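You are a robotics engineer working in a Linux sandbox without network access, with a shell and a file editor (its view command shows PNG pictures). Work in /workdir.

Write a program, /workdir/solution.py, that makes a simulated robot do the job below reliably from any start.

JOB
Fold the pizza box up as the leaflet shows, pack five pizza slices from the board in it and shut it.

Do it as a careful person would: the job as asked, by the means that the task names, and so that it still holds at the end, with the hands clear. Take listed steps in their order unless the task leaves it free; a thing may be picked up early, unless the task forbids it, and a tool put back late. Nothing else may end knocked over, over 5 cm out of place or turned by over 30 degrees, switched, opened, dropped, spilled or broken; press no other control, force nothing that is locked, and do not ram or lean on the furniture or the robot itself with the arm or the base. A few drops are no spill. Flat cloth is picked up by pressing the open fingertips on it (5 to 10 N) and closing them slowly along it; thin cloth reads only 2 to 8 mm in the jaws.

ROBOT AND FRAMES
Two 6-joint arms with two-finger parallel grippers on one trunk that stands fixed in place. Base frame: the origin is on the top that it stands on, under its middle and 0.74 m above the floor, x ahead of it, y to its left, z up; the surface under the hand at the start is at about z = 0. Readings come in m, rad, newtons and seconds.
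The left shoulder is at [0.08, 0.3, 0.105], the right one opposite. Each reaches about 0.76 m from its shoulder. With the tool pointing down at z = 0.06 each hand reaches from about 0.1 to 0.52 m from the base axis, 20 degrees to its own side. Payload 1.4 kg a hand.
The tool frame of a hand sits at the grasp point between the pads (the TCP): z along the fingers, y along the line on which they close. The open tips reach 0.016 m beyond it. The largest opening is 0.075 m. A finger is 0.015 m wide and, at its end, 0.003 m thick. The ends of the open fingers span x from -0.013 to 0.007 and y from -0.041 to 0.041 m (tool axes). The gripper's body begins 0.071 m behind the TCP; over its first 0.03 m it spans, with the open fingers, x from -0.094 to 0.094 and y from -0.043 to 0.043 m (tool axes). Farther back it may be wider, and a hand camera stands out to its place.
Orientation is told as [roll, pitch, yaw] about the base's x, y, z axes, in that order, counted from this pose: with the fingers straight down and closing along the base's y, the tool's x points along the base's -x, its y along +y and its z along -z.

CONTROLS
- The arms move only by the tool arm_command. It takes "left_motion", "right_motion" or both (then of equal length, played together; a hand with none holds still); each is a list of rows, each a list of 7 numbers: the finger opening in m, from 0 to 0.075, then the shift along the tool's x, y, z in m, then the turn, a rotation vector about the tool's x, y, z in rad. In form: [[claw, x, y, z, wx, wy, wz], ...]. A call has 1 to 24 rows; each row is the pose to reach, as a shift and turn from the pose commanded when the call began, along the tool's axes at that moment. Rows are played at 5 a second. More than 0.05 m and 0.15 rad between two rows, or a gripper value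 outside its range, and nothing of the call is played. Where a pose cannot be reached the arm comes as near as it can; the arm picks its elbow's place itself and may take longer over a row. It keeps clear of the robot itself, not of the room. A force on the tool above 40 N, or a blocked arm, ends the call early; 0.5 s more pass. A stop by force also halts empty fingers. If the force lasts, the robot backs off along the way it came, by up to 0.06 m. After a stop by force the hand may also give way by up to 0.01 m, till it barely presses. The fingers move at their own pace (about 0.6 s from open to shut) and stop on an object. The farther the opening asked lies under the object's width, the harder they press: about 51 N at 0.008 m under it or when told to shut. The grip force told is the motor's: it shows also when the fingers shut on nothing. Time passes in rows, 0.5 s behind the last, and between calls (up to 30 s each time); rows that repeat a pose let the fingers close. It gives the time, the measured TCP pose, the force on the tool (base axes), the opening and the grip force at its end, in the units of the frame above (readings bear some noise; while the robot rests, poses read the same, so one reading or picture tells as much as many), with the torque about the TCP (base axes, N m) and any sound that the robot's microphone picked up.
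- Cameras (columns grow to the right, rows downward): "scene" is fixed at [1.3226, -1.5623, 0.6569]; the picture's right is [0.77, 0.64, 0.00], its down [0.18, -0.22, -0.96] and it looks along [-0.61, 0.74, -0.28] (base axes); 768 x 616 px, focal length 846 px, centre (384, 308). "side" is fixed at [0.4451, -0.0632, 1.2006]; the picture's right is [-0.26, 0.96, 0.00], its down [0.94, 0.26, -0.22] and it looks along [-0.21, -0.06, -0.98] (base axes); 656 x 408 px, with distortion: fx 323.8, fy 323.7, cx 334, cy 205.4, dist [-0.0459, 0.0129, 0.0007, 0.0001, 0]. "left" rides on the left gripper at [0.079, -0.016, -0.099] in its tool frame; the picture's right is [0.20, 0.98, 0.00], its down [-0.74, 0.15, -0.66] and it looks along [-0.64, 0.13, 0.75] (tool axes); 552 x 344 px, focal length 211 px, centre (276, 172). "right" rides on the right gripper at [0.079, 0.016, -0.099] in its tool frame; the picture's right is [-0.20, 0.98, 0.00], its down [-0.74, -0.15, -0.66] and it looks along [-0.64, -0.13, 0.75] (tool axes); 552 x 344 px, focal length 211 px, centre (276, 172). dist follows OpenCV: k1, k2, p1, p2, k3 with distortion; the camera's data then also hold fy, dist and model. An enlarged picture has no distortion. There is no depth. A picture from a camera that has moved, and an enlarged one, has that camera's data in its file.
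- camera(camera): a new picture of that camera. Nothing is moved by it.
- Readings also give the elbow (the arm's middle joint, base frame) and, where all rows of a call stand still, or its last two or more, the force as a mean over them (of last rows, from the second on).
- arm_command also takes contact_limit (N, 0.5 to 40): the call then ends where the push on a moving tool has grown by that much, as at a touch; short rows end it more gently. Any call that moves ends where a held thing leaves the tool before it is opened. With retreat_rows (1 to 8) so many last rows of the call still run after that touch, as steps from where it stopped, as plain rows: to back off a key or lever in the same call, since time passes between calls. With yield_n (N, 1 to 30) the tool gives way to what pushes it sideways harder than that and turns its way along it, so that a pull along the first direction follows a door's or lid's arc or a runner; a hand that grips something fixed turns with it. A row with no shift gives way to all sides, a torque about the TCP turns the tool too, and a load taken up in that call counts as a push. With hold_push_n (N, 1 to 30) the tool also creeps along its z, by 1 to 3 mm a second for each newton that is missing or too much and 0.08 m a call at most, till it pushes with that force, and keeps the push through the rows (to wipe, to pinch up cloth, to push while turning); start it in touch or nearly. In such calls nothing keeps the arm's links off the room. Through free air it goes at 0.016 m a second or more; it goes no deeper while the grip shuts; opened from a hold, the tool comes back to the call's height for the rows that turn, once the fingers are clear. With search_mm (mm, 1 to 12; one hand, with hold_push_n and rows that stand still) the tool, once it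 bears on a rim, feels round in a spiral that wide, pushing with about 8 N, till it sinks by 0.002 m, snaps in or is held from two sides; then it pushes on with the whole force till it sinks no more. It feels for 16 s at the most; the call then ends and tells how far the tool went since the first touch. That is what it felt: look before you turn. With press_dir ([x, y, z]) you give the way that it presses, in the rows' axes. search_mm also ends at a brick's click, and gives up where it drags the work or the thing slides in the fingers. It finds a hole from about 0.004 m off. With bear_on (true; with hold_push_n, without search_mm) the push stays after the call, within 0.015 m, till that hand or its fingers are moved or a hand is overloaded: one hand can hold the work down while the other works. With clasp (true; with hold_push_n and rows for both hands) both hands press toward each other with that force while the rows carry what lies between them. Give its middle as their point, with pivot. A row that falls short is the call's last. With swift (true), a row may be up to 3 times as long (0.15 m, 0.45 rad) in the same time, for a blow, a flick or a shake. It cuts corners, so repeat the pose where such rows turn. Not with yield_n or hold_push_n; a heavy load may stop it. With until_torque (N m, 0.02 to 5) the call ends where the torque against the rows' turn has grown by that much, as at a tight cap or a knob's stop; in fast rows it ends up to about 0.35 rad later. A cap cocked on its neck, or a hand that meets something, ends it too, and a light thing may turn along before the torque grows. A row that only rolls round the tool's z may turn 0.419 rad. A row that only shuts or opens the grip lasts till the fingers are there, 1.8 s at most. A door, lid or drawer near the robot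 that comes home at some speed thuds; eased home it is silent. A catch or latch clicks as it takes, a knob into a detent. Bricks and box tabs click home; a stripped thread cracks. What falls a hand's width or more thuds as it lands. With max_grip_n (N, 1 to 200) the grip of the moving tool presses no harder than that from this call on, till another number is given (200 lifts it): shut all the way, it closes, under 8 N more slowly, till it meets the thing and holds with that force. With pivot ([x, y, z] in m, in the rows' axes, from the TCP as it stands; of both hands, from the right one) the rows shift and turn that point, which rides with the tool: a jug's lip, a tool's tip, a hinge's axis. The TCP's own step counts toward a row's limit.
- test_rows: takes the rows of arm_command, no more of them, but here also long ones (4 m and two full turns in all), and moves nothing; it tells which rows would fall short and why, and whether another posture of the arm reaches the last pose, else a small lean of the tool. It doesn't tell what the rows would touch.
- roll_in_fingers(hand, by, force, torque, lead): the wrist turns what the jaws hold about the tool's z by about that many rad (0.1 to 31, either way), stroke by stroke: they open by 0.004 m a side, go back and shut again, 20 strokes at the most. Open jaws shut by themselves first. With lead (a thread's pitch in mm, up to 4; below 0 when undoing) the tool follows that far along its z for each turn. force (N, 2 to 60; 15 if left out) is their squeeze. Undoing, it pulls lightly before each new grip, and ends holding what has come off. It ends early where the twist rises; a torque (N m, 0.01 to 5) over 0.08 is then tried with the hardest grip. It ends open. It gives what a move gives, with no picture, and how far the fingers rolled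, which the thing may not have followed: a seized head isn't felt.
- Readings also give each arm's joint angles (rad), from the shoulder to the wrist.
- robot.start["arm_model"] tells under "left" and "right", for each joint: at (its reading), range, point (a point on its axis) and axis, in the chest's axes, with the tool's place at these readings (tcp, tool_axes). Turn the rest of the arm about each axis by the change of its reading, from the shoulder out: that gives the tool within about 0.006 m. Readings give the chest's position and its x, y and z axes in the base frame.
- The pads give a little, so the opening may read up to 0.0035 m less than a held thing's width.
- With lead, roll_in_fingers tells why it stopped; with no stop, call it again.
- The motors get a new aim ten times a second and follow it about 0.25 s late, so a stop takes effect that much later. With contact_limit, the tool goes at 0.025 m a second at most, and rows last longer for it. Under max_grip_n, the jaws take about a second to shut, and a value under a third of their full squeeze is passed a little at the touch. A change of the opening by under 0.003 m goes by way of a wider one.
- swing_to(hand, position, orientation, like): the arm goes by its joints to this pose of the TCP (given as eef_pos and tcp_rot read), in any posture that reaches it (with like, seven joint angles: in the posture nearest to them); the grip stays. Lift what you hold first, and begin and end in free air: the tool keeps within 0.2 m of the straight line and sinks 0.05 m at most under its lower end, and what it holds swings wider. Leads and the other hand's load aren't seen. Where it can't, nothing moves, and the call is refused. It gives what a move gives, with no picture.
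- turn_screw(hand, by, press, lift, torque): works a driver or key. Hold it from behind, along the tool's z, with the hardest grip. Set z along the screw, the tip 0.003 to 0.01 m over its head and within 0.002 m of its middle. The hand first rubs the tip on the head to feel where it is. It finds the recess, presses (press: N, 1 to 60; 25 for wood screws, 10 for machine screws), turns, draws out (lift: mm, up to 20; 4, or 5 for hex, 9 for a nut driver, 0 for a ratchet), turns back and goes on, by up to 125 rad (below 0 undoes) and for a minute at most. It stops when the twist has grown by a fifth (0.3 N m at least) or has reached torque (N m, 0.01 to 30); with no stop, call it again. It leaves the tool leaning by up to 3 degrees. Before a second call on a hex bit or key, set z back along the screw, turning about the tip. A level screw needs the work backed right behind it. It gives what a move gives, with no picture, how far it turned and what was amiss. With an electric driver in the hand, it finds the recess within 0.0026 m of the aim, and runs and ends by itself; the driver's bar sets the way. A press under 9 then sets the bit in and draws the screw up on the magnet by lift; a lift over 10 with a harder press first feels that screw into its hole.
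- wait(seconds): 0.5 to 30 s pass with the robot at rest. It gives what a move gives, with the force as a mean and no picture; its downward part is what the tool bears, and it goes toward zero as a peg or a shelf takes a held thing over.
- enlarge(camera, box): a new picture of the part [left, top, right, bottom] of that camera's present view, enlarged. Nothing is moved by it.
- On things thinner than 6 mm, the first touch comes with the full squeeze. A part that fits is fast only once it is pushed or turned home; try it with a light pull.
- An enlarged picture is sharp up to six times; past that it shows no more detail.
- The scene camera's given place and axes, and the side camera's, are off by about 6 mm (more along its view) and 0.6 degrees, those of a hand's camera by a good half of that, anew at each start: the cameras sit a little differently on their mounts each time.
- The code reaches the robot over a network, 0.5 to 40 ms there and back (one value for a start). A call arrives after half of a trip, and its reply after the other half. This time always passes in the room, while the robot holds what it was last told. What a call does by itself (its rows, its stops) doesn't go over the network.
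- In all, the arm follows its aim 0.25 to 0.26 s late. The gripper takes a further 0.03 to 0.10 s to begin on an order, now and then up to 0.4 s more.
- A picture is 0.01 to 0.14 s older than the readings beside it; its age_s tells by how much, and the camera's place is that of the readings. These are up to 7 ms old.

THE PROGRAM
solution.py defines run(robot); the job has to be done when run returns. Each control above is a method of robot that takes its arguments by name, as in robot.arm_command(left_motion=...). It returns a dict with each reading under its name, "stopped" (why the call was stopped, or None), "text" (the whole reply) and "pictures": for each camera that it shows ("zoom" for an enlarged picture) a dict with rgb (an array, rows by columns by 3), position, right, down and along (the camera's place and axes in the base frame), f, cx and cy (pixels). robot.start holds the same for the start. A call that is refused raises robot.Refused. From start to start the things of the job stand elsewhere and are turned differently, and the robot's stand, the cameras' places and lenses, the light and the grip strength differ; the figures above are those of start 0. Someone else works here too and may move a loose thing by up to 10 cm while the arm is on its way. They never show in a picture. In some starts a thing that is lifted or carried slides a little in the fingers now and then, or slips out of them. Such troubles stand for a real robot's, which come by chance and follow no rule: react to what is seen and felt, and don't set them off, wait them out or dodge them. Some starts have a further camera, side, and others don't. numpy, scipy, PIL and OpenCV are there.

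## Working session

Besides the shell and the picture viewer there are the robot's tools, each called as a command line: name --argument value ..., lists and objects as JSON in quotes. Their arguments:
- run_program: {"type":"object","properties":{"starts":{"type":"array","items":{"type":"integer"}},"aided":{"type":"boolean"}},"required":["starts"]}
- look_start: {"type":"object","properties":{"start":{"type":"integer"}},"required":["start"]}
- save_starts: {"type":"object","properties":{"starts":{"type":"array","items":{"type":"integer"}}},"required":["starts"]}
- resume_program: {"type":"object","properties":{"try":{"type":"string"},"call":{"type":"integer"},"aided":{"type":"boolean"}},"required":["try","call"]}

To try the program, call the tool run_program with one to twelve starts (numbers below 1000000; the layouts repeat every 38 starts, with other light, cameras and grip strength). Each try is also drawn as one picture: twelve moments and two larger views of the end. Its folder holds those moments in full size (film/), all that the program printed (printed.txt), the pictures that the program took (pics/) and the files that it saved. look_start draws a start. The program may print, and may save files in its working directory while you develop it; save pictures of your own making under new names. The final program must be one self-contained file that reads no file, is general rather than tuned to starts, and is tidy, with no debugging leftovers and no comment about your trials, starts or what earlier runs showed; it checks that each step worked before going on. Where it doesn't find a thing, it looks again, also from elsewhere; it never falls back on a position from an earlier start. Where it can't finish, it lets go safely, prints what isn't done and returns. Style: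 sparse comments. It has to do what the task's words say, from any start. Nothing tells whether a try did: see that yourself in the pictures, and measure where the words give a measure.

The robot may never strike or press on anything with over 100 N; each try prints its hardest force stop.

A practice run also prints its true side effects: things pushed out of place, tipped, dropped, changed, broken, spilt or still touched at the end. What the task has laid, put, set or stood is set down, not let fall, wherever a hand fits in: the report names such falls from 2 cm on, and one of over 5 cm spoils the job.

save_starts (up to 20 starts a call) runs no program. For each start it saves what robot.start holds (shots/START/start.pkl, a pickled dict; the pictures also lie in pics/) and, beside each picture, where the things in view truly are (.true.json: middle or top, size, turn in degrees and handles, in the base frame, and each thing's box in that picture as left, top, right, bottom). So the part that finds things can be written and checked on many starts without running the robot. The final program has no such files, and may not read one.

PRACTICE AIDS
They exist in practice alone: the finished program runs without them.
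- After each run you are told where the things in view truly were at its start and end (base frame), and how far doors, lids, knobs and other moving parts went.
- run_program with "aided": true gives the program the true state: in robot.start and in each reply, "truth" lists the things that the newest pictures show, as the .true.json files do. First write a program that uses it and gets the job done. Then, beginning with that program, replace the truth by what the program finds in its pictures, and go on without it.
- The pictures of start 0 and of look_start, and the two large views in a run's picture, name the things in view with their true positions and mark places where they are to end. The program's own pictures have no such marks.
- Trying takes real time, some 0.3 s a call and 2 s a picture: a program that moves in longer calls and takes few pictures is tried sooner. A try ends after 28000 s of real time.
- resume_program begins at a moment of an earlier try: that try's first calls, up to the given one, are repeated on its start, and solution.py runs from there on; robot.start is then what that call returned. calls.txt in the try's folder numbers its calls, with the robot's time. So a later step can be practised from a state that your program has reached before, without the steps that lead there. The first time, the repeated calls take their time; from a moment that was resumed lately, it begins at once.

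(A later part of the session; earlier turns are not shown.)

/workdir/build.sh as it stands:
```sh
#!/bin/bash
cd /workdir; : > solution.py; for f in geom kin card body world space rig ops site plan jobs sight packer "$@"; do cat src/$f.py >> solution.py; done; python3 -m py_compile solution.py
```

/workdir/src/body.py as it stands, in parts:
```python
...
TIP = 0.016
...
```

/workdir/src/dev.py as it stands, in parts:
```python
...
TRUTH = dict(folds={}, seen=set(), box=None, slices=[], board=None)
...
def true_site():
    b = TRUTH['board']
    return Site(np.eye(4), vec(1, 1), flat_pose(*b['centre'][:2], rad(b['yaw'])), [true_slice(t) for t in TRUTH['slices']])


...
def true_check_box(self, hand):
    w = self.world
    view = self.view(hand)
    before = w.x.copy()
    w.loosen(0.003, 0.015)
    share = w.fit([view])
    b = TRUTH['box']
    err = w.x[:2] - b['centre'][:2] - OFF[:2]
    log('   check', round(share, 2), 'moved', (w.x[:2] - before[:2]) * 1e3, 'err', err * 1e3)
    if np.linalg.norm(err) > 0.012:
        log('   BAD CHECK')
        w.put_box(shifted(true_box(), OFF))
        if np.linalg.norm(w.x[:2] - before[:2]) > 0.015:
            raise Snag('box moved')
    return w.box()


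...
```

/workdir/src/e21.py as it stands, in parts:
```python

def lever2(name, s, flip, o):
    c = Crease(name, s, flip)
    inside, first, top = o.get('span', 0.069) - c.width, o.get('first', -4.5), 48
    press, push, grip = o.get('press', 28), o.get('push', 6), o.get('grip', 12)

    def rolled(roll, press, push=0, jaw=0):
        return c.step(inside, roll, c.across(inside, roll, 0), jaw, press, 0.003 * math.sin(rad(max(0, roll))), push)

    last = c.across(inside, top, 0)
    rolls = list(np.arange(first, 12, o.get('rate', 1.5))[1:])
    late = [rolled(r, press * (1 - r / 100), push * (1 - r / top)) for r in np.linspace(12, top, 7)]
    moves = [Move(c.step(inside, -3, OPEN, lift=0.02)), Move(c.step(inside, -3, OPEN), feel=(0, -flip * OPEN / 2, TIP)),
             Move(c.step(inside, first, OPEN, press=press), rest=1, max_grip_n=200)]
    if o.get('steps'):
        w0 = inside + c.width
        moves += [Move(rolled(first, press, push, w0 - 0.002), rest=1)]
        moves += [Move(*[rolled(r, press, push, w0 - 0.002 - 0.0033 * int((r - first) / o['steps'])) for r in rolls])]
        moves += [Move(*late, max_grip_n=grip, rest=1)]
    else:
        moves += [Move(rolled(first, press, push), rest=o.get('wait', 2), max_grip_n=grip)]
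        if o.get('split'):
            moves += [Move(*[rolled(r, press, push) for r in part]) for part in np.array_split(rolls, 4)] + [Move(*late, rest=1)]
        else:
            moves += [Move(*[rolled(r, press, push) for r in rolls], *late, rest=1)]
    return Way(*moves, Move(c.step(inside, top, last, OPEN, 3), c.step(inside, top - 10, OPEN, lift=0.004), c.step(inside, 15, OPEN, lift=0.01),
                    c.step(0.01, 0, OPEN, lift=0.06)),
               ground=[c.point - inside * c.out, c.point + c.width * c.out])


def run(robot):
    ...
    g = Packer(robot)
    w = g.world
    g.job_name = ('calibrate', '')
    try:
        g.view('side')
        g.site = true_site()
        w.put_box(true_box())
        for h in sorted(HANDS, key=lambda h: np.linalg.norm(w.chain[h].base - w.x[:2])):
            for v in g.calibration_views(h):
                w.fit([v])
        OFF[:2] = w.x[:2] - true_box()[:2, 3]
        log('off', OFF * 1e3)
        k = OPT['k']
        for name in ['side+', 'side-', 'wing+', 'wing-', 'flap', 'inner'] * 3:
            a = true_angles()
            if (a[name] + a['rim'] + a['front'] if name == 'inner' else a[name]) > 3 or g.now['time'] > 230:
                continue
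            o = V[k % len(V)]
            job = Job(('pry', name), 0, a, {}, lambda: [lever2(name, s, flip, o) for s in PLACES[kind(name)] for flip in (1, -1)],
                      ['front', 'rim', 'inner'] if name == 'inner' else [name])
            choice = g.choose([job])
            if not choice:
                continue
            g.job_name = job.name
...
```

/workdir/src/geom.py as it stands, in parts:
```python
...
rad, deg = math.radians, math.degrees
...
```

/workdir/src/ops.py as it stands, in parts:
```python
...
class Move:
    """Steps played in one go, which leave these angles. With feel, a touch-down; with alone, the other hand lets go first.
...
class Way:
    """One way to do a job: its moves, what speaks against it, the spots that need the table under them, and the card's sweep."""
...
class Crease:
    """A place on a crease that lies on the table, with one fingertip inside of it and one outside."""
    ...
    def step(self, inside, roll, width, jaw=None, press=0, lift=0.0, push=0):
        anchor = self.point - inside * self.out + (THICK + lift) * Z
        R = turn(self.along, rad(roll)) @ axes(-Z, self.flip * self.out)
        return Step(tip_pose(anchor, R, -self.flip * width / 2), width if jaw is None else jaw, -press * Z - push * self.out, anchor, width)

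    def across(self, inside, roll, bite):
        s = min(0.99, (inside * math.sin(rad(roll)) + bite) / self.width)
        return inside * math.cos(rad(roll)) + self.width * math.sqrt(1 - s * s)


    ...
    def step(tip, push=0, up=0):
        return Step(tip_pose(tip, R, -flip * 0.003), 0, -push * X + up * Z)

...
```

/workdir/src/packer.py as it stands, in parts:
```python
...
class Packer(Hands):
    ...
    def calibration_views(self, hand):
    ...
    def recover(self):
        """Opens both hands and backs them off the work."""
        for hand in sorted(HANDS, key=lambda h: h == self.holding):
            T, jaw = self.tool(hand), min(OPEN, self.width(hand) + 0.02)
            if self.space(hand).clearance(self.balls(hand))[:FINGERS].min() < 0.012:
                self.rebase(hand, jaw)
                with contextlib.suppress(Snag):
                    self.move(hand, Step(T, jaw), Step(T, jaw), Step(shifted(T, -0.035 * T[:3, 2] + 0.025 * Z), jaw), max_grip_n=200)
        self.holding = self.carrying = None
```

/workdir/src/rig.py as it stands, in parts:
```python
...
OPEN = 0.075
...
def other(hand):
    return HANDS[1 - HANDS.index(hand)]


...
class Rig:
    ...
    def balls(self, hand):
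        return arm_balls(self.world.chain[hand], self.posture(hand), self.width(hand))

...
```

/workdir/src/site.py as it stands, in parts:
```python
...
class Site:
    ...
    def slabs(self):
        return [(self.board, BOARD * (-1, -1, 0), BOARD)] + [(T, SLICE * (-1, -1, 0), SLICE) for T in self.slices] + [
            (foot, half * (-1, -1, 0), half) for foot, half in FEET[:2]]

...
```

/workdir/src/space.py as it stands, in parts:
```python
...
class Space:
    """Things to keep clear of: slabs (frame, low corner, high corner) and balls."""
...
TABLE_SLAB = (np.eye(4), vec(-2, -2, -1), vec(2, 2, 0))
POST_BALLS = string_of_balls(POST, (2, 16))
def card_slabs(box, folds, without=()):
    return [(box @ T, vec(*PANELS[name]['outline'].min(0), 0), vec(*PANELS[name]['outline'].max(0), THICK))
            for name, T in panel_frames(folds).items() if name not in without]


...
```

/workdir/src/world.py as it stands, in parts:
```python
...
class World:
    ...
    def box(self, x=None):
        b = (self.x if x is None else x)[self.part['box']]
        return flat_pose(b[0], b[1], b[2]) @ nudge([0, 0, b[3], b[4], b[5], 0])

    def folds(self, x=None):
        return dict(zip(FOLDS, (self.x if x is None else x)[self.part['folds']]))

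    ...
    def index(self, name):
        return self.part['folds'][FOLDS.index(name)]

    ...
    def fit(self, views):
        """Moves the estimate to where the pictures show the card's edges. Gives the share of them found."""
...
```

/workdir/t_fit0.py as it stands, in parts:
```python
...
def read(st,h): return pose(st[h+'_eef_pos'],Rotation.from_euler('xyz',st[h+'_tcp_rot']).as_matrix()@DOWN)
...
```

```bash
cd /workdir; python3 - <<'E'
s=open('src/plan.py').read()
s=s.replace("""        w = self.world
        return Space([TABLE_SLAB] + card_slabs(w.box(), w.folds()) + self.site.slabs(), np.vstack([POST_BALLS, self.balls(other(hand))]))""",
"""        w, arm = self.world, self.balls(other(hand)) + (0, 0, 0, 0.012)
        return Space([TABLE_SLAB] + card_slabs(w.box(), w.folds()) + self.site.slabs(), np.vstack([POST_BALLS, arm]))""")
open('src/plan.py','w').write(s)
s=open('src/dev.py').read()
s=s.replace("""    b = TRUTH['board']
""","""    b = TRUTH['board'] or dict(centre=np.mean([t['centre'] for t in TRUTH['slices']], 0), yaw=TRUTH['slices'][0]['yaw'])
""")
open('src/dev.py','w').write(s)
s=open('src/e21.py').read()
a=s.index('def lever2'); b=s.index('def run')
s=s[:a]+'''def lever2(name, s, flip, o):
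    c = Crease(name, s, flip)
    inside, first, top = o.get('span', 0.070) - c.width, o.get('first', -3.5), 48
    press, push, grip = o.get('press', 23), o.get('push', 6), o.get('grip', 14)

    def rolled(roll, jaw=0):
        r = max(0, roll)
        return c.step(inside, roll, c.across(inside, roll, 0), jaw, press * (1 - r / 150), 0.003 * math.sin(rad(r)), push * (1 - r / 60))

    last = c.across(inside, top, 0)
    rate = o.get('rate', 1.5)
    rolls = list(np.arange(first, 28, rate)[1:]) + list(np.linspace(28, top, 7))
    moves = [Move(c.step(inside, -3, OPEN, lift=0.02)), Move(c.step(inside, -3, OPEN), feel=(0, -flip * OPEN / 2, TIP)),
             Move(c.step(inside, first, OPEN, press=press), rest=1, max_grip_n=200),
             Move(rolled(first), rest=2, max_grip_n=o.get('grip0', grip))]
    for a, b in itertools.pairwise((-9, 10, 16, 22, 30, 99) if o.get('split') else (-9, 3, 99) if 'grip0' in o else (-9, 99)):
        moves += [Move(*[rolled(r) for r in rolls if a <= r < b], max_grip_n=grip if a > 0 else o.get('grip0', grip))]
    return Way(*moves, Move(c.step(inside, top, last, OPEN, 3), c.step(inside, top - 10, OPEN, lift=0.004), c.step(inside, 15, OPEN, lift=0.01),
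                    c.step(0.01, 0, OPEN, lift=0.06)),
               ground=[c.point - inside * c.out, c.point + c.width * c.out])


'''+s[b:]
s=s.replace("'e25'","'e26'")
a=s.index('    V = ['); b=s.index('\n',a)
s=s[:a]+"    V = [dict(split=1), dict(), dict(grip=18), dict(grip=10), dict(rate=3), dict(grip0=12, grip=21, push=4), dict(split=1, grip0=12, grip=18, rate=2.5), dict(push=0)]"+s[b:]
s=s.replace("""            for v in g.calibration_views(h):
                w.fit([v])""","""            with contextlib.suppress(Snag):
                for v in g.calibration_views(h):
                    w.fit([v])""")
s=s.replace("a[name]) > 3 or","a[name]) > 1.5 or")
open('src/e21.py','w').write(s)
E
./build.sh dbg dev e21
```

```text
(no output)
```

run_program --starts '[0,1,4,5,6,11,14,2,7,12,15,17]' --aided true

```text
start 0: the program ran to its end; ended at 145 s after 82 calls; force stops 0; side effects: none; picture: runs/042_start0/film.png
truly, at the start (base frame, m): pizza box middle [0.256, -0.2, 0.002], turned 87.0 degrees; pizza slice middle [0.381, 0.085, 0.022], turned -90.0 degrees; pizza box inside top [0.254, -0.2, 0.003], turned 87.0 degrees; pizza slice middle [0.243, 0.202, 0.022], turned -91.0 degrees; pizza slice middle [0.387, 0.168, 0.022], turned -97.0 degrees; pizza slice middle [0.237, 0.125, 0.022], turned -95.0 degrees; pizza slice middle [0.237, 0.048, 0.022], turned -92.0 degrees; pizza box left front ear middle [0.354, -0.355, 0.002], turned to -0.0 degrees (shut 90.0, open 0.0); pizza box inner wall middle [0.415, -0.207, 0.002], turned to -0.0 degrees (shut 90.0, open 0.0); pizza box wall top middle [0.387, -0.206, 0.002], turned to -0.0 degrees (shut 90.0, open 0.0); pizza box front wall middle [0.359, -0.205, 0.002], turned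 to -0.0 degrees (shut 90.0, open 0.0); pizza box left side middle [0.249, -0.351, 0.002], turned to 0.0 degrees (shut 90.0, open 0.0); board middle [0.312, 0.122, 0.006], turned -93.0 degrees; pizza box right front ear middle [0.367, -0.054, 0.002], turned to -0.0 degrees (shut 90.0, open 0.0); pizza box left back ear middle [0.146, -0.346, 0.002], turned to 0.0 degrees (shut 90.0, open 0.0); pizza box back wall middle [0.152, -0.195, 0.002], turned to -0.0 degrees (shut 90.0, open 0.0)
truly, at the end (base frame, m): pizza box middle [0.216, -0.2, 0.002], turned 89.0 degrees; pizza slice middle [0.381, 0.085, 0.022], turned -90.0 degrees; pizza box inside top [0.215, -0.2, 0.003], turned 89.0 degrees; pizza slice middle [0.243, 0.202, 0.022], turned -91.0 degrees; pizza slice middle [0.387, 0.168, 0.022], turned -97.0 degrees; pizza slice middle [0.237, 0.125, 0.022], turned -95.0 degrees; pizza slice middle [0.237, 0.048, 0.022], turned -92.0 degrees; pizza box inner wall middle [0.375, -0.204, 0.002], turned to -1.2 degrees (shut 90.0, open 0.0); pizza box wall top middle [0.348, -0.203, 0.002], turned to 1.9 degrees (shut 90.0, open 0.0); pizza box front wall middle [0.32, -0.203, 0.002], turned to -0.0 degrees (shut 90.0, open 0.0); board middle [0.312, 0.122, 0.006], turned -93.0 degrees; pizza box right front ear middle [0.325, -0.052, 0.005], turned to -0.0 degrees (shut 90.0, open 0.0); pizza box left front ear middle [0.318, -0.354, 0.003], turned to 0.0 degrees (shut 90.0, open 0.0); pizza box right side middle [0.22, -0.05, 0.005], turned to 8.4 degrees (shut 90.0, open 0.0); pizza box left side middle [0.213, -0.351, 0.003], turned to 3.6 degrees (shut 90.0, open 0.0); pizza box back wall middle [0.113, -0.198, 0.002], turned to 0.0 degrees (shut 90.0, open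 0.0)
truly, parts that move: pizza box left front ear turns from 90 (shut) to 0 (open) degrees: -0 at the start, -0 to -0 on the way, 0 at the end; pizza box inner wall turns from 90 (shut) to 0 (open) degrees: -0 at the start, -1.2 to 13.5 on the way, -1.2 at the end; pizza box wall top turns from 90 (shut) to 0 (open) degrees: -0 at the start, -0 to 14.5 on the way, 1.9 at the end; pizza box front wall turns from 90 (shut) to 0 (open) degrees: -0 at the start, -0.2 to 0.1 on the way, -0 at the end; pizza box left side turns from 90 (shut) to 0 (open) degrees: 0 at the start, 0 to 3.6 on the way, 3.6 at the end; pizza box right front ear turns from 90 (shut) to 0 (open) degrees: -0 at the start, -0 to -0 on the way, -0 at the end; pizza box left back ear turns from 90 (shut) to 0 (open) degrees: 0 at the start, 0 to 0.3 on the way, 0.3 at the end; pizza box back wall turns from 90 (shut) to 0 (open) degrees: -0 at the start, -0 to 0.1 on the way, 0 at the end

start 1: the program ran to its end; ended at 119 s after 67 calls; force stops 0; side effects: none; picture: runs/042_start1/film.png
truly, at the start (base frame, m): pizza box middle [0.298, -0.133, 0.002], turned 91.0 degrees; pizza slice middle [0.358, 0.288, 0.022], turned 102.0 degrees; pizza box inside top [0.297, -0.133, 0.003], turned 91.0 degrees; pizza slice middle [0.39, 0.138, 0.022], turned 103.0 degrees; pizza slice middle [0.227, 0.217, 0.022], turned 104.0 degrees; pizza slice middle [0.241, 0.136, 0.022], turned 97.0 degrees; pizza slice middle [0.377, 0.214, 0.022], turned 99.0 degrees; pizza box left front ear middle [0.405, -0.283, 0.002], turned to -0.0 degrees (shut 90.0, open 0.0); pizza box left side middle [0.3, -0.284, 0.002], turned to 0.0 degrees (shut 90.0, open 0.0); board middle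 [0.303, 0.199, 0.006], turned 101.0 degrees; pizza box front wall middle [0.402, -0.132, 0.002], turned to -0.0 degrees (shut 90.0, open 0.0); pizza box wall top middle [0.43, -0.132, 0.002], turned to -0.0 degrees (shut 90.0, open 0.0); pizza box inner wall middle [0.457, -0.132, 0.002], turned to -0.0 degrees (shut 90.0, open 0.0); pizza box left back ear middle [0.197, -0.285, 0.002], turned to 0.0 degrees (shut 90.0, open 0.0); pizza box back wall middle [0.195, -0.134, 0.002], turned to -0.0 degrees (shut 90.0, open 0.0); pizza box right front ear middle [0.402, 0.019, 0.002], turned to -0.0 degrees (shut 90.0, open 0.0)
truly, at the end (base frame, m): pizza box middle [0.271, -0.13, 0.002], turned 90.0 degrees; pizza slice middle [0.358, 0.288, 0.022], turned 102.0 degrees; pizza box inside top [0.27, -0.13, 0.003], turned 90.0 degrees; pizza slice middle [0.39, 0.138, 0.022], turned 103.0 degrees; pizza slice middle [0.227, 0.217, 0.022], turned 104.0 degrees; pizza slice middle [0.241, 0.136, 0.022], turned 97.0 degrees; pizza slice middle [0.377, 0.214, 0.022], turned 99.0 degrees; pizza box inner wall middle [0.43, -0.131, 0.004], turned to -0.6 degrees (shut 90.0, open 0.0); pizza box wall top middle [0.403, -0.131, 0.002], turned to 5.3 degrees (shut 90.0, open 0.0); pizza box front wall middle [0.375, -0.131, 0.002], turned to -0.0 degrees (shut 90.0, open 0.0); pizza box left front ear middle [0.375, -0.281, 0.007], turned to 0.3 degrees (shut 90.0, open 0.0); board middle [0.303, 0.199, 0.006], turned 101.0 degrees; pizza box left side middle [0.27, -0.281, 0.007], turned to 11.9 degrees (shut 90.0, open 0.0); pizza box right front ear middle [0.377, 0.019, 0.009], turned to -0.0 degrees (shut 90.0, open 0.0); pizza box right side middle [0.273, 0.02,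 0.009], turned to 16.6 degrees (shut 90.0, open 0.0); pizza box back wall middle [0.168, -0.129, 0.002], turned to 0.0 degrees (shut 90.0, open 0.0)
truly, parts that move: pizza box left front ear turns from 90 (shut) to 0 (open) degrees: -0 at the start, -0 to 0.3 on the way, 0.3 at the end; pizza box left side turns from 90 (shut) to 0 (open) degrees: 0 at the start, 0 to 11.9 on the way, 11.9 at the end; pizza box front wall turns from 90 (shut) to 0 (open) degrees: -0 at the start, -0.2 to 0.6 on the way, -0 at the end; pizza box wall top turns from 90 (shut) to 0 (open) degrees: -0 at the start, -0.5 to 5.3 on the way, 5.3 at the end; pizza box inner wall turns from 90 (shut) to 0 (open) degrees: -0 at the start, -0.7 to 0.5 on the way, -0.6 at the end; pizza box left back ear turns from 90 (shut) to 0 (open) degrees: 0 at the start, 0 to 0.1 on the way, 0.1 at the end; pizza box back wall turns from 90 (shut) to 0 (open) degrees: -0 at the start, -0 to 0.1 on the way, 0 at the end; pizza box right front ear turns from 90 (shut) to 0 (open) degrees: -0 at the start, -0 to -0 on the way, -0 at the end

start 4: the program ran to its end; ended at 96 s after 58 calls; force stops 0; side effects: none; picture: runs/042_start4/film.png
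truly, at the start (base frame, m): pizza box middle [0.302, -0.263, 0.002], turned 119.0 degrees; pizza slice middle [0.269, 0.187, 0.022], turned 6.0 degrees; pizza box inside top [0.3, -0.264, 0.003], turned 119.0 degrees; pizza slice middle [0.186, 0.185, 0.022], turned -1.0 degrees; pizza slice middle [0.243, 0.04, 0.022], turned 1.0 degrees; pizza slice middle [0.166, 0.038, 0.022], turned 5.0 degrees; pizza slice middle [0.32, 0.047, 0.022], turned 4.0 degrees; pizza box left front ear middle [0.466, -0.345, 0.002], turned to -0.0 degrees (shut 90.0, open 0.0); pizza box front wall middle [0.393, -0.213, 0.002], turned to -0.0 degrees (shut 90.0, open 0.0); pizza box wall top middle [0.417, -0.2, 0.002], turned to -0.0 degrees (shut 90.0, open 0.0); pizza box left side middle [0.374, -0.395, 0.002], turned to 0.0 degrees (shut 90.0, open 0.0); pizza box inner wall middle [0.441, -0.187, 0.002], turned to -0.0 degrees (shut 90.0, open 0.0); pizza box left back ear middle [0.283, -0.445, 0.002], turned to 0.0 degrees (shut 90.0, open 0.0); pizza box back wall middle [0.21, -0.312, 0.002], turned to -0.0 degrees (shut 90.0, open 0.0); pizza box right front ear middle [0.321, -0.08, 0.002], turned to -0.0 degrees (shut 90.0, open 0.0); board middle [0.24, 0.115, 0.006], turned 3.0 degrees
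truly, at the end (base frame, m): pizza box middle [0.276, -0.274, 0.002], turned 116.0 degrees; pizza slice middle [0.269, 0.187, 0.022], turned 6.0 degrees; pizza box inside top [0.275, -0.275, 0.003], turned 116.0 degrees; pizza slice middle [0.186, 0.185, 0.022], turned -1.0 degrees; pizza slice middle [0.243, 0.04, 0.022], turned 1.0 degrees; pizza slice middle [0.166, 0.038, 0.022], turned 5.0 degrees; pizza slice middle [0.32, 0.047, 0.022], turned 4.0 degrees; pizza box inner wall middle [0.418, -0.203, 0.004], turned to 7.0 degrees (shut 90.0, open 0.0); pizza box wall top middle [0.394, -0.215, 0.002], turned to -0.5 degrees (shut 90.0, open 0.0); pizza box front wall middle [0.369, -0.228, 0.002], turned to -0.0 degrees (shut 90.0, open 0.0); pizza box left front ear middle [0.437, -0.362, 0.006], turned to 0.0 degrees (shut 90.0, open 0.0); pizza box right front ear middle [0.303, -0.092, 0.006], turned to 0.0 degrees (shut 90.0, open 0.0); board middle [0.24, 0.115, 0.006], turned 3.0 degrees; pizza box left side middle [0.344, -0.409, 0.006], turned to 9.9 degrees (shut 90.0, open 0.0); pizza box right side middle [0.209, -0.139, 0.006], turned to 9.3 degrees (shut 90.0, open 0.0); pizza box back wall middle [0.183, -0.32, 0.002], turned to 0.0 degrees (shut 90.0, open 0.0)
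truly, parts that move: pizza box left front ear turns from 90 (shut) to 0 (open) degrees: -0 at the start, -0 to -0 on the way, 0 at the end; pizza box front wall turns from 90 (shut) to 0 (open) degrees: -0 at the start, -0.1 to 0.2 on the way, -0 at the end; pizza box wall top turns from 90 (shut) to 0 (open) degrees: -0 at the start, -1.6 to 0.4 on the way, -0.5 at the end; pizza box left side turns from 90 (shut) to 0 (open) degrees: 0 at the start, 0 to 9.9 on the way, 9.9 at the end; pizza box inner wall turns from 90 (shut) to 0 (open) degrees: -0 at the start, -0 to 8.9 on the way, 7 at the end; pizza box left back ear turns from 90 (shut) to 0 (open) degrees: 0 at the start, 0 to 0.3 on the way, 0.3 at the end; pizza box back wall turns from 90 (shut) to 0 (open) degrees: -0 at the start, -0 to 0.1 on the way, 0 at the end; pizza box right front ear turns from 90 (shut) to 0 (open) degrees: -0 at the start, -0 to -0 on the way, 0 at the end

start 5: the program ran to its end; ended at 131 s after 81 calls; force stops 0; side effects: none; picture: runs/042_start5/film.png
truly, at the start (base frame, m): pizza box middle [0.252, 0.087, 0.002], turned 77.0 degrees; pizza slice middle [0.39, 0.374, 0.022], turned -142.0 degrees; pizza box inside top [0.25, 0.088, 0.003], turned 77.0 degrees; pizza slice middle [0.51, 0.287, 0.022], turned -140.0 degrees; pizza slice middle [0.578, 0.335, 0.022], turned -147.0 degrees; pizza slice middle [0.449, 0.423, 0.022], turned -145.0 degrees; pizza slice middle [0.512, 0.468, 0.022], turned -141.0 degrees; pizza box left front ear middle [0.32, -0.083, 0.002], turned to -0.0 degrees (shut 90.0, open 0.0); pizza box right lid wing middle [0.083, 0.27, 0.002], turned to 0.0 degrees (shut 90.0, open 0.0); pizza box right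 back ear middle [0.185, 0.257, 0.002], turned to 0.0 degrees (shut 90.0, open 0.0); pizza box left side middle [0.218, -0.06, 0.002], turned to 0.0 degrees (shut 90.0, open 0.0); pizza box right side middle [0.286, 0.235, 0.002], turned to 0.0 degrees (shut 90.0, open 0.0); pizza box inner wall middle [0.407, 0.052, 0.002], turned to -0.0 degrees (shut 90.0, open 0.0); pizza box wall top middle [0.38, 0.058, 0.002], turned to -0.0 degrees (shut 90.0, open 0.0); pizza box front wall middle [0.353, 0.064, 0.002], turned to -0.0 degrees (shut 90.0, open 0.0); board middle [0.494, 0.363, 0.006], turned -143.0 degrees
truly, at the end (base frame, m): pizza box middle [0.204, 0.103, 0.002], turned 76.0 degrees; pizza slice middle [0.39, 0.374, 0.022], turned -142.0 degrees; pizza box inside top [0.203, 0.104, 0.003], turned 76.0 degrees; pizza slice middle [0.51, 0.287, 0.022], turned -140.0 degrees; pizza slice middle [0.578, 0.335, 0.022], turned -147.0 degrees; pizza slice middle [0.449, 0.423, 0.022], turned -145.0 degrees; pizza slice middle [0.512, 0.468, 0.022], turned -141.0 degrees; pizza box inner wall middle [0.359, 0.066, 0.002], turned to -0.1 degrees (shut 90.0, open 0.0); pizza box wall top middle [0.332, 0.073, 0.002], turned to 1.0 degrees (shut 90.0, open 0.0); pizza box front wall middle [0.305, 0.079, 0.002], turned to -0.0 degrees (shut 90.0, open 0.0); pizza box right front ear middle [0.342, 0.225, 0.006], turned to -0.0 degrees (shut 90.0, open 0.0); pizza box left front ear middle [0.271, -0.068, 0.004], turned to 0.1 degrees (shut 90.0, open 0.0); pizza box right side middle [0.24, 0.25, 0.006], turned to 9.5 degrees (shut 90.0, open 0.0); pizza box left side middle [0.169, -0.043, 0.004], turned to 5.0 degrees (shut 90.0, open 0.0); pizza box back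 wall middle [0.103, 0.128, 0.002], turned to 0.0 degrees (shut 90.0, open 0.0); board middle [0.494, 0.363, 0.006], turned -143.0 degrees
truly, parts that move: pizza box left front ear turns from 90 (shut) to 0 (open) degrees: -0 at the start, -0 to 0.2 on the way, 0.1 at the end; pizza box right lid wing turns from 90 (shut) to 0 (open) degrees: 0 at the start, 0 to 0 on the way, 0 at the end; pizza box right back ear turns from 90 (shut) to 0 (open) degrees: 0 at the start, 0 to 0.1 on the way, 0.1 at the end; pizza box left side turns from 90 (shut) to 0 (open) degrees: 0 at the start, 0 to 5 on the way, 5 at the end; pizza box right side turns from 90 (shut) to 0 (open) degrees: 0 at the start, 0 to 9.5 on the way, 9.5 at the end; pizza box inner wall turns from 90 (shut) to 0 (open) degrees: -0 at the start, -0.6 to 14.2 on the way, -0.1 at the end; pizza box wall top turns from 90 (shut) to 0 (open) degrees: -0 at the start, -0.5 to 14.6 on the way, 1 at the end; pizza box front wall turns from 90 (shut) to 0 (open) degrees: -0 at the start, -0.2 to 0.3 on the way, -0 at the end

start 6: the program ran to its end; ended at 92 s after 62 calls; force stops 1, the hardest at 40 N; side effects: none; picture: runs/042_start6/film.png
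truly, at the start (base frame, m): pizza box middle [0.224, 0.055, 0.002], turned 51.0 degrees; pizza slice middle [0.565, 0.341, 0.022], turned 60.0 degrees; pizza box inside top [0.223, 0.056, 0.003], turned 51.0 degrees; pizza slice middle [0.529, 0.273, 0.022], turned 57.0 degrees; pizza slice middle [0.376, 0.305, 0.022], turned 55.0 degrees; pizza slice middle [0.42, 0.376, 0.022], turned 62.0 degrees; pizza slice middle [0.488, 0.208, 0.022], turned 61.0 degrees; board middle [0.465, 0.311, 0.006], turned 59.0 degrees; pizza box right side middle [0.319, 0.173, 0.002], turned to 0.0 degrees (shut 90.0, open 0.0); pizza box right back ear middle [0.238, 0.237, 0.002], turned to 0.0 degrees (shut 90.0, open 0.0); pizza box right front ear middle [0.4, 0.107, 0.002], turned to -0.0 degrees (shut 90.0, open 0.0); pizza box right lid wing middle [0.152, 0.293, 0.002], turned to 0.0 degrees (shut 90.0, open 0.0); pizza box left front ear middle [0.211, -0.129, 0.002], turned to -0.0 degrees (shut 90.0, open 0.0); pizza box inner wall middle [0.348, -0.045, 0.002], turned to -0.0 degrees (shut 90.0, open 0.0); pizza box wall top middle [0.327, -0.028, 0.002], turned to -0.0 degrees (shut 90.0, open 0.0); pizza box front wall middle [0.305, -0.01, 0.002], turned to -0.0 degrees (shut 90.0, open 0.0)
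truly, at the end (base frame, m): pizza box middle [0.222, 0.056, 0.002], turned 51.0 degrees; pizza slice middle [0.565, 0.341, 0.022], turned 60.0 degrees; pizza box inside top [0.22, 0.057, 0.003], turned 51.0 degrees; pizza slice middle [0.529, 0.273, 0.022], turned 57.0 degrees; pizza slice middle [0.376, 0.305, 0.022], turned 55.0 degrees; pizza slice middle [0.42, 0.376, 0.022], turned 62.0 degrees; pizza slice middle [0.488, 0.208, 0.022], turned 61.0 degrees; pizza box inner wall middle [0.345, -0.044, 0.004], turned to -1.3 degrees (shut 90.0, open 0.0); pizza box wall top middle [0.324, -0.027, 0.002], turned to 6.2 degrees (shut 90.0, open 0.0); pizza box front wall middle [0.302, -0.01, 0.002], turned to -0.0 degrees (shut 90.0, open 0.0); board middle [0.465, 0.311, 0.006], turned 59.0 degrees; pizza box left front ear middle [0.208, -0.127, 0.007], turned to 0.1 degrees (shut 90.0, open 0.0); pizza box right front ear middle [0.398, 0.106, 0.007], turned to -0.0 degrees (shut 90.0, open 0.0); pizza box right side middle [0.317, 0.173, 0.007], turned to 12.0 degrees (shut 90.0, open 0.0); pizza box left side middle [0.127, -0.061, 0.007], turned to 12.4 degrees (shut 90.0, open 0.0); pizza box right back ear middle [0.237, 0.238, 0.007], turned to 0.1 degrees (shut 90.0, open 0.0)
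truly, parts that move: pizza box right side turns from 90 (shut) to 0 (open) degrees: 0 at the start, 0 to 34.1 on the way, 12 at the end; pizza box right back ear turns from 90 (shut) to 0 (open) degrees: 0 at the start, 0 to 0.1 on the way, 0.1 at the end; pizza box right front ear turns from 90 (shut) to 0 (open) degrees: -0 at the start, -0 to -0 on the way, -0 at the end; pizza box right lid wing turns from 90 (shut) to 0 (open) degrees: 0 at the start, 0 to 0.1 on the way, 0.1 at the end; pizza box left front ear turns from 90 (shut) to 0 (open) degrees: -0 at the start, -0 to 0.1 on the way, 0.1 at the end; pizza box inner wall turns from 90 (shut) to 0 (open) degrees: -0 at the start, -1.3 to 14.8 on the way, -1.3 at the end; pizza box wall top turns from 90 (shut) to 0 (open) degrees: -0 at the start, -0 to 17.4 on the way, 6.2 at the end; pizza box front wall turns from 90 (shut) to 0 (open) degrees: -0 at the start, -0.1 to 0.2 on the way, -0 at the end

start 11: the program ran to its end; ended at 110 s after 69 calls; force stops 0; side effects: none; picture: runs/042_start11/film.png
truly, at the start (base frame, m): pizza box middle [0.254, 0.164, 0.002], turned 95.0 degrees; pizza slice middle [0.116, 0.543, 0.022], turned 65.0 degrees; pizza box inside top [0.253, 0.164, 0.003], turned 95.0 degrees; pizza slice middle [0.242, 0.465, 0.022], turned 71.0 degrees; pizza slice middle [0.297, 0.609, 0.022], turned 70.0 degrees; pizza slice middle [0.149, 0.62, 0.022], turned 72.0 degrees; pizza slice middle [0.272, 0.536, 0.022], turned 67.0 degrees; board middle [0.203, 0.563, 0.006], turned 69.0 degrees; pizza box right back ear middle [0.139, 0.306, 0.002], turned to 0.0 degrees (shut 90.0, open 0.0); pizza box right lid wing middle [0.038, 0.287,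 0.002], turned to 0.0 degrees (shut 90.0, open 0.0); pizza box left front ear middle [0.371, 0.022, 0.002], turned to -0.0 degrees (shut 90.0, open 0.0); pizza box left side middle [0.267, 0.013, 0.002], turned to 0.0 degrees (shut 90.0, open 0.0); pizza box right side middle [0.242, 0.314, 0.002], turned to 0.0 degrees (shut 90.0, open 0.0); pizza box left back ear middle [0.164, 0.005, 0.002], turned to 0.0 degrees (shut 90.0, open 0.0); pizza box right front ear middle [0.347, 0.323, 0.002], turned to -0.0 degrees (shut 90.0, open 0.0)
truly, at the end (base frame, m): pizza box middle [0.227, 0.165, 0.002], turned 94.0 degrees; pizza slice middle [0.116, 0.543, 0.022], turned 65.0 degrees; pizza box inside top [0.225, 0.165, 0.003], turned 94.0 degrees; pizza slice middle [0.242, 0.465, 0.022], turned 71.0 degrees; pizza slice middle [0.297, 0.609, 0.022], turned 70.0 degrees; pizza slice middle [0.149, 0.62, 0.022], turned 72.0 degrees; pizza slice middle [0.272, 0.536, 0.022], turned 67.0 degrees; pizza box inner wall middle [0.385, 0.177, 0.003], turned to -1.3 degrees (shut 90.0, open 0.0); pizza box wall top middle [0.358, 0.175, 0.002], turned to 3.5 degrees (shut 90.0, open 0.0); pizza box right front ear middle [0.32, 0.321, 0.013], turned to -0.0 degrees (shut 90.0, open 0.0); pizza box front wall middle [0.33, 0.173, 0.002], turned to -0.1 degrees (shut 90.0, open 0.0); pizza box right side middle [0.216, 0.313, 0.013], turned to 27.0 degrees (shut 90.0, open 0.0); pizza box left front ear middle [0.343, 0.022, 0.006], turned to -0.1 degrees (shut 90.0, open 0.0); pizza box left side middle [0.238, 0.014, 0.006], turned to 9.7 degrees (shut 90.0, open 0.0); pizza box right back ear middle [0.113, 0.305, 0.013], turned to 0.1 degrees (shut 90.0, open 0.0);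 pizza box back wall middle [0.123, 0.157, 0.002], turned to 0.0 degrees (shut 90.0, open 0.0)
truly, parts that move: pizza box right back ear turns from 90 (shut) to 0 (open) degrees: 0 at the start, 0 to 0.1 on the way, 0.1 at the end; pizza box right lid wing turns from 90 (shut) to 0 (open) degrees: 0 at the start, 0 to 0.1 on the way, 0.1 at the end; pizza box left front ear turns from 90 (shut) to 0 (open) degrees: -0 at the start, -0.1 to -0 on the way, -0.1 at the end; pizza box left side turns from 90 (shut) to 0 (open) degrees: 0 at the start, 0 to 9.7 on the way, 9.7 at the end; pizza box right side turns from 90 (shut) to 0 (open) degrees: 0 at the start, 0 to 54.2 on the way, 27 at the end; pizza box left back ear turns from 90 (shut) to 0 (open) degrees: 0 at the start, 0 to 0.1 on the way, 0.1 at the end; pizza box right front ear turns from 90 (shut) to 0 (open) degrees: -0 at the start, -0 to -0 on the way, -0 at the end; pizza box front wall turns from 90 (shut) to 0 (open) degrees: -0 at the start, -0.2 to 0.4 on the way, -0.1 at the end

start 14: the program ran to its end; ended at 98 s after 59 calls; force stops 0; side effects: none; picture: runs/042_start14/film.png
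truly, at the start (base frame, m): pizza box middle [0.262, 0.204, 0.002], turned 96.0 degrees; pizza slice middle [0.276, 0.615, 0.022], turned 96.0 degrees; pizza box inside top [0.261, 0.204, 0.003], turned 96.0 degrees; pizza slice middle [0.287, 0.538, 0.022], turned 93.0 degrees; pizza slice middle [0.291, 0.461, 0.022], turned 97.0 degrees; pizza slice middle [0.139, 0.559, 0.022], turned 98.0 degrees; pizza slice middle [0.144, 0.476, 0.022], turned 91.0 degrees; pizza box inner wall middle [0.42, 0.222, 0.002], turned to -0.0 degrees (shut 90.0, open 0.0); pizza box wall top middle [0.393, 0.219, 0.002], turned to -0.0 degrees (shut 90.0, open 0.0); pizza box front wall middle [0.365, 0.216, 0.002], turned to -0.0 degrees (shut 90.0, open 0.0); pizza box right front ear middle [0.35, 0.366, 0.002], turned to -0.0 degrees (shut 90.0, open 0.0); pizza box right side middle [0.245, 0.354, 0.002], turned to 0.0 degrees (shut 90.0, open 0.0); pizza box left front ear middle [0.383, 0.066, 0.002], turned to -0.0 degrees (shut 90.0, open 0.0); pizza box right back ear middle [0.143, 0.343, 0.002], turned to 0.0 degrees (shut 90.0, open 0.0); pizza box back wall middle [0.159, 0.192, 0.002], turned to -0.0 degrees (shut 90.0, open 0.0); pizza box left side middle [0.279, 0.054, 0.002], turned to 0.0 degrees (shut 90.0, open 0.0)
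truly, at the end (base frame, m): pizza box middle [0.251, 0.209, 0.002], turned 95.0 degrees; pizza slice middle [0.276, 0.615, 0.022], turned 96.0 degrees; pizza box inside top [0.249, 0.209, 0.003], turned 95.0 degrees; pizza slice middle [0.287, 0.538, 0.022], turned 93.0 degrees; pizza slice middle [0.264, 0.475, 0.022], turned 96.0 degrees; pizza slice middle [0.139, 0.559, 0.022], turned 98.0 degrees; pizza slice middle [0.144, 0.476, 0.022], turned 91.0 degrees; pizza box inner wall middle [0.409, 0.222, 0.003], turned to -1.2 degrees (shut 90.0, open 0.0); pizza box wall top middle [0.382, 0.22, 0.002], turned to 3.3 degrees (shut 90.0, open 0.0); pizza box front wall middle [0.354, 0.217, 0.002], turned to -0.0 degrees (shut 90.0, open 0.0); pizza box left front ear middle [0.368, 0.067, 0.003], turned to 0.1 degrees (shut 90.0, open 0.0); pizza box right front ear middle [0.342, 0.368, 0.004], turned to -0.0 degrees (shut 90.0, open 0.0); pizza box left side middle [0.263, 0.058, 0.003], turned to 2.4 degrees (shut 90.0, open 0.0); pizza box right side middle [0.238, 0.359, 0.004], turned to 6.0 degrees (shut 90.0, open 0.0); pizza box back wall middle [0.147, 0.2, 0.002], turned to 0.0 degrees (shut 90.0, open 0.0); pizza box left back ear middle [0.16, 0.05, 0.003], turned to 0.1 degrees (shut 90.0, open 0.0)
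truly, parts that move: pizza box inner wall turns from 90 (shut) to 0 (open) degrees: -0 at the start, -1.2 to -0 on the way, -1.2 at the end; pizza box wall top turns from 90 (shut) to 0 (open) degrees: -0 at the start, -0 to 3.3 on the way, 3.3 at the end; pizza box front wall turns from 90 (shut) to 0 (open) degrees: -0 at the start, -0.1 to 0.2 on the way, -0 at the end; pizza box right front ear turns from 90 (shut) to 0 (open) degrees: -0 at the start, -0 to -0 on the way, -0 at the end; pizza box right side turns from 90 (shut) to 0 (open) degrees: 0 at the start, 0 to 6 on the way, 6 at the end; pizza box left front ear turns from 90 (shut) to 0 (open) degrees: -0 at the start, -0 to 0.1 on the way, 0.1 at the end; pizza box right back ear turns from 90 (shut) to 0 (open) degrees: 0 at the start, 0 to 0 on the way, 0 at the end; pizza box back wall turns from 90 (shut) to 0 (open) degrees: -0 at the start, -0 to 0.1 on the way, 0 at the end

start 2: the program ran to its end; ended at 98 s after 54 calls; force stops 0; side effects: none; picture: runs/042_start2/film.png
truly, at the start (base frame, m): pizza box middle [0.431, -0.309, 0.002], turned 103.0 degrees; pizza slice middle [0.482, 0.127, 0.022], turned 144.0 degrees; pizza box inside top [0.43, -0.309, 0.003], turned 103.0 degrees; pizza slice middle [0.423, 0.175, 0.022], turned 140.0 degrees; pizza slice middle [0.372, 0.028, 0.022], turned 138.0 degrees; pizza slice middle [0.359, 0.219, 0.022], turned 143.0 degrees; pizza slice middle [0.307, 0.08, 0.022], turned 145.0 degrees; pizza box back wall middle [0.33, -0.331, 0.002], turned to -0.0 degrees (shut 90.0, open 0.0); pizza box right side middle [0.398, -0.161, 0.002], turned to 0.0 degrees (shut 90.0, open 0.0); pizza box front wall middle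 [0.533, -0.286, 0.002], turned to -0.0 degrees (shut 90.0, open 0.0); pizza box right back ear middle [0.298, -0.184, 0.002], turned to 0.0 degrees (shut 90.0, open 0.0); pizza box wall top middle [0.56, -0.28, 0.002], turned to -0.0 degrees (shut 90.0, open 0.0); board middle [0.377, 0.116, 0.006], turned 142.0 degrees; pizza box lid middle [0.234, -0.353, 0.002], turned to 0.0 degrees (shut 90.0, open 0.0); pizza box left side middle [0.464, -0.456, 0.002], turned to 0.0 degrees (shut 90.0, open 0.0); pizza box left back ear middle [0.364, -0.479, 0.002], turned to 0.0 degrees (shut 90.0, open 0.0)
truly, at the end (base frame, m): pizza box middle [0.432, -0.295, 0.002], turned 103.0 degrees; pizza slice middle [0.482, 0.127, 0.022], turned 144.0 degrees; pizza box inside top [0.43, -0.295, 0.003], turned 103.0 degrees; pizza slice middle [0.423, 0.175, 0.022], turned 140.0 degrees; pizza slice middle [0.372, 0.028, 0.022], turned 138.0 degrees; pizza slice middle [0.359, 0.219, 0.022], turned 143.0 degrees; pizza slice middle [0.307, 0.08, 0.022], turned 145.0 degrees; pizza box left lid wing middle [0.265, -0.478, 0.008], turned to 21.8 degrees (shut 90.0, open 0.0); pizza box left back ear middle [0.367, -0.465, 0.009], turned to 0.1 degrees (shut 90.0, open 0.0); board middle [0.377, 0.116, 0.006], turned 142.0 degrees; pizza box lid middle [0.235, -0.342, 0.002], turned to 0.1 degrees (shut 90.0, open 0.0); pizza box back wall middle [0.331, -0.319, 0.002], turned to -0.1 degrees (shut 90.0, open 0.0); pizza box left side middle [0.467, -0.441, 0.008], turned to 16.3 degrees (shut 90.0, open 0.0); pizza box lid flap middle [0.144, -0.364, 0.002], turned to 0.2 degrees (shut 90.0, open 0.0); pizza box left front ear middle [0.569, -0.416, 0.009], turned to 0.2 degrees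 (shut 90.0, open 0.0); pizza box right lid wing middle [0.2, -0.205, 0.002], turned to 0.4 degrees (shut 90.0, open 0.0)
truly, parts that move: pizza box back wall turns from 90 (shut) to 0 (open) degrees: -0 at the start, -0.2 to 0.1 on the way, -0.1 at the end; pizza box right side turns from 90 (shut) to 0 (open) degrees: 0 at the start, 0 to 13 on the way, 13 at the end; pizza box front wall turns from 90 (shut) to 0 (open) degrees: -0 at the start, -0 to 0.3 on the way, 0.3 at the end; pizza box right back ear turns from 90 (shut) to 0 (open) degrees: 0 at the start, 0 to 0.1 on the way, 0.1 at the end; pizza box wall top turns from 90 (shut) to 0 (open) degrees: -0 at the start, -0 to -0 on the way, -0 at the end; pizza box lid turns from 90 (shut) to 0 (open) degrees: 0 at the start, -0.1 to 0.2 on the way, 0.1 at the end; pizza box left side turns from 90 (shut) to 0 (open) degrees: 0 at the start, 0 to 16.3 on the way, 16.3 at the end; pizza box left back ear turns from 90 (shut) to 0 (open) degrees: 0 at the start, 0 to 0.1 on the way, 0.1 at the end

start 7: the program ran to its end; ended at 154 s after 90 calls; force stops 0; side effects: none; picture: runs/042_start7/film.png
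truly, at the start (base frame, m): pizza box middle [0.348, -0.143, 0.002], turned 82.0 degrees; pizza slice middle [0.326, 0.349, 0.022], turned -136.0 degrees; pizza box inside top [0.346, -0.143, 0.003], turned 82.0 degrees; pizza slice middle [0.267, 0.299, 0.022], turned -140.0 degrees; pizza slice middle [0.403, 0.222, 0.022], turned -142.0 degrees; pizza slice middle [0.213, 0.244, 0.022], turned -137.0 degrees; pizza slice middle [0.34, 0.168, 0.022], turned -135.0 degrees; pizza box left front ear middle [0.432, -0.306, 0.002], turned to -0.0 degrees (shut 90.0, open 0.0); pizza box left side middle [0.328, -0.293, 0.002], turned to 0.0 degrees (shut 90.0, open 0.0); board middle [0.317, 0.243, 0.006], turned -138.0 degrees; pizza box front wall middle [0.451, -0.156, 0.002], turned to -0.0 degrees (shut 90.0, open 0.0); pizza box wall top middle [0.478, -0.16, 0.002], turned to -0.0 degrees (shut 90.0, open 0.0); pizza box inner wall middle [0.505, -0.164, 0.002], turned to -0.0 degrees (shut 90.0, open 0.0); pizza box left back ear middle [0.226, -0.279, 0.002], turned to 0.0 degrees (shut 90.0, open 0.0); pizza box back wall middle [0.245, -0.129, 0.002], turned to -0.0 degrees (shut 90.0, open 0.0); pizza box left lid wing middle [0.126, -0.255, 0.002], turned to 0.0 degrees (shut 90.0, open 0.0)
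truly, at the end (base frame, m): pizza box middle [0.311, -0.153, 0.002], turned 81.0 degrees; pizza slice middle [0.326, 0.349, 0.022], turned -136.0 degrees; pizza box inside top [0.309, -0.152, 0.003], turned 81.0 degrees; pizza slice middle [0.267, 0.299, 0.022], turned -140.0 degrees; pizza slice middle [0.403, 0.222, 0.022], turned -142.0 degrees; pizza slice middle [0.213, 0.244, 0.022], turned -137.0 degrees; pizza slice middle [0.34, 0.168, 0.022], turned -135.0 degrees; pizza box inner wall middle [0.467, -0.178, 0.007], turned to 14.3 degrees (shut 90.0, open 0.0); pizza box wall top middle [0.441, -0.174, 0.002], turned to -1.2 degrees (shut 90.0, open 0.0); pizza box front wall middle [0.413, -0.169, 0.002], turned to -0.3 degrees (shut 90.0, open 0.0); pizza box left front ear middle [0.39, -0.318, 0.005], turned to 0.3 degrees (shut 90.0, open 0.0); board middle [0.317, 0.243, 0.006], turned -138.0 degrees; pizza box left side middle [0.286, -0.302, 0.005], turned to 7.2 degrees (shut 90.0, open 0.0); pizza box right front ear middle [0.439, -0.021, 0.007], turned to -0.1 degrees (shut 90.0, open 0.0); pizza box right side middle [0.335, -0.004, 0.007], turned to 11.6 degrees (shut 90.0, open 0.0); pizza box back wall middle [0.208, -0.136, 0.002], turned to 0.1 degrees (shut 90.0, open 0.0)
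truly, parts that move: pizza box left front ear turns from 90 (shut) to 0 (open) degrees: -0 at the start, -0 to 0.3 on the way, 0.3 at the end; pizza box left side turns from 90 (shut) to 0 (open) degrees: 0 at the start, 0 to 7.2 on the way, 7.2 at the end; pizza box front wall turns from 90 (shut) to 0 (open) degrees: -0 at the start, -0.3 to 0.3 on the way, -0.3 at the end; pizza box wall top turns from 90 (shut) to 0 (open) degrees: -0 at the start, -1.2 to 13.1 on the way, -1.2 at the end; pizza box inner wall turns from 90 (shut) to 0 (open) degrees: -0 at the start, -0.6 to 39.9 on the way, 14.3 at the end; pizza box left back ear turns from 90 (shut) to 0 (open) degrees: 0 at the start, 0 to 0.2 on the way, 0.2 at the end; pizza box back wall turns from 90 (shut) to 0 (open) degrees: -0 at the start, -0.1 to 0.1 on the way, 0.1 at the end; pizza box left lid wing turns from 90 (shut) to 0 (open) degrees: 0 at the start, 0 to 0.4 on the way, 0.4 at the end

start 12: the program ran to its end; ended at 95 s after 58 calls; force stops 1, the hardest at 40 N; side effects: none; picture: runs/042_start12/film.png
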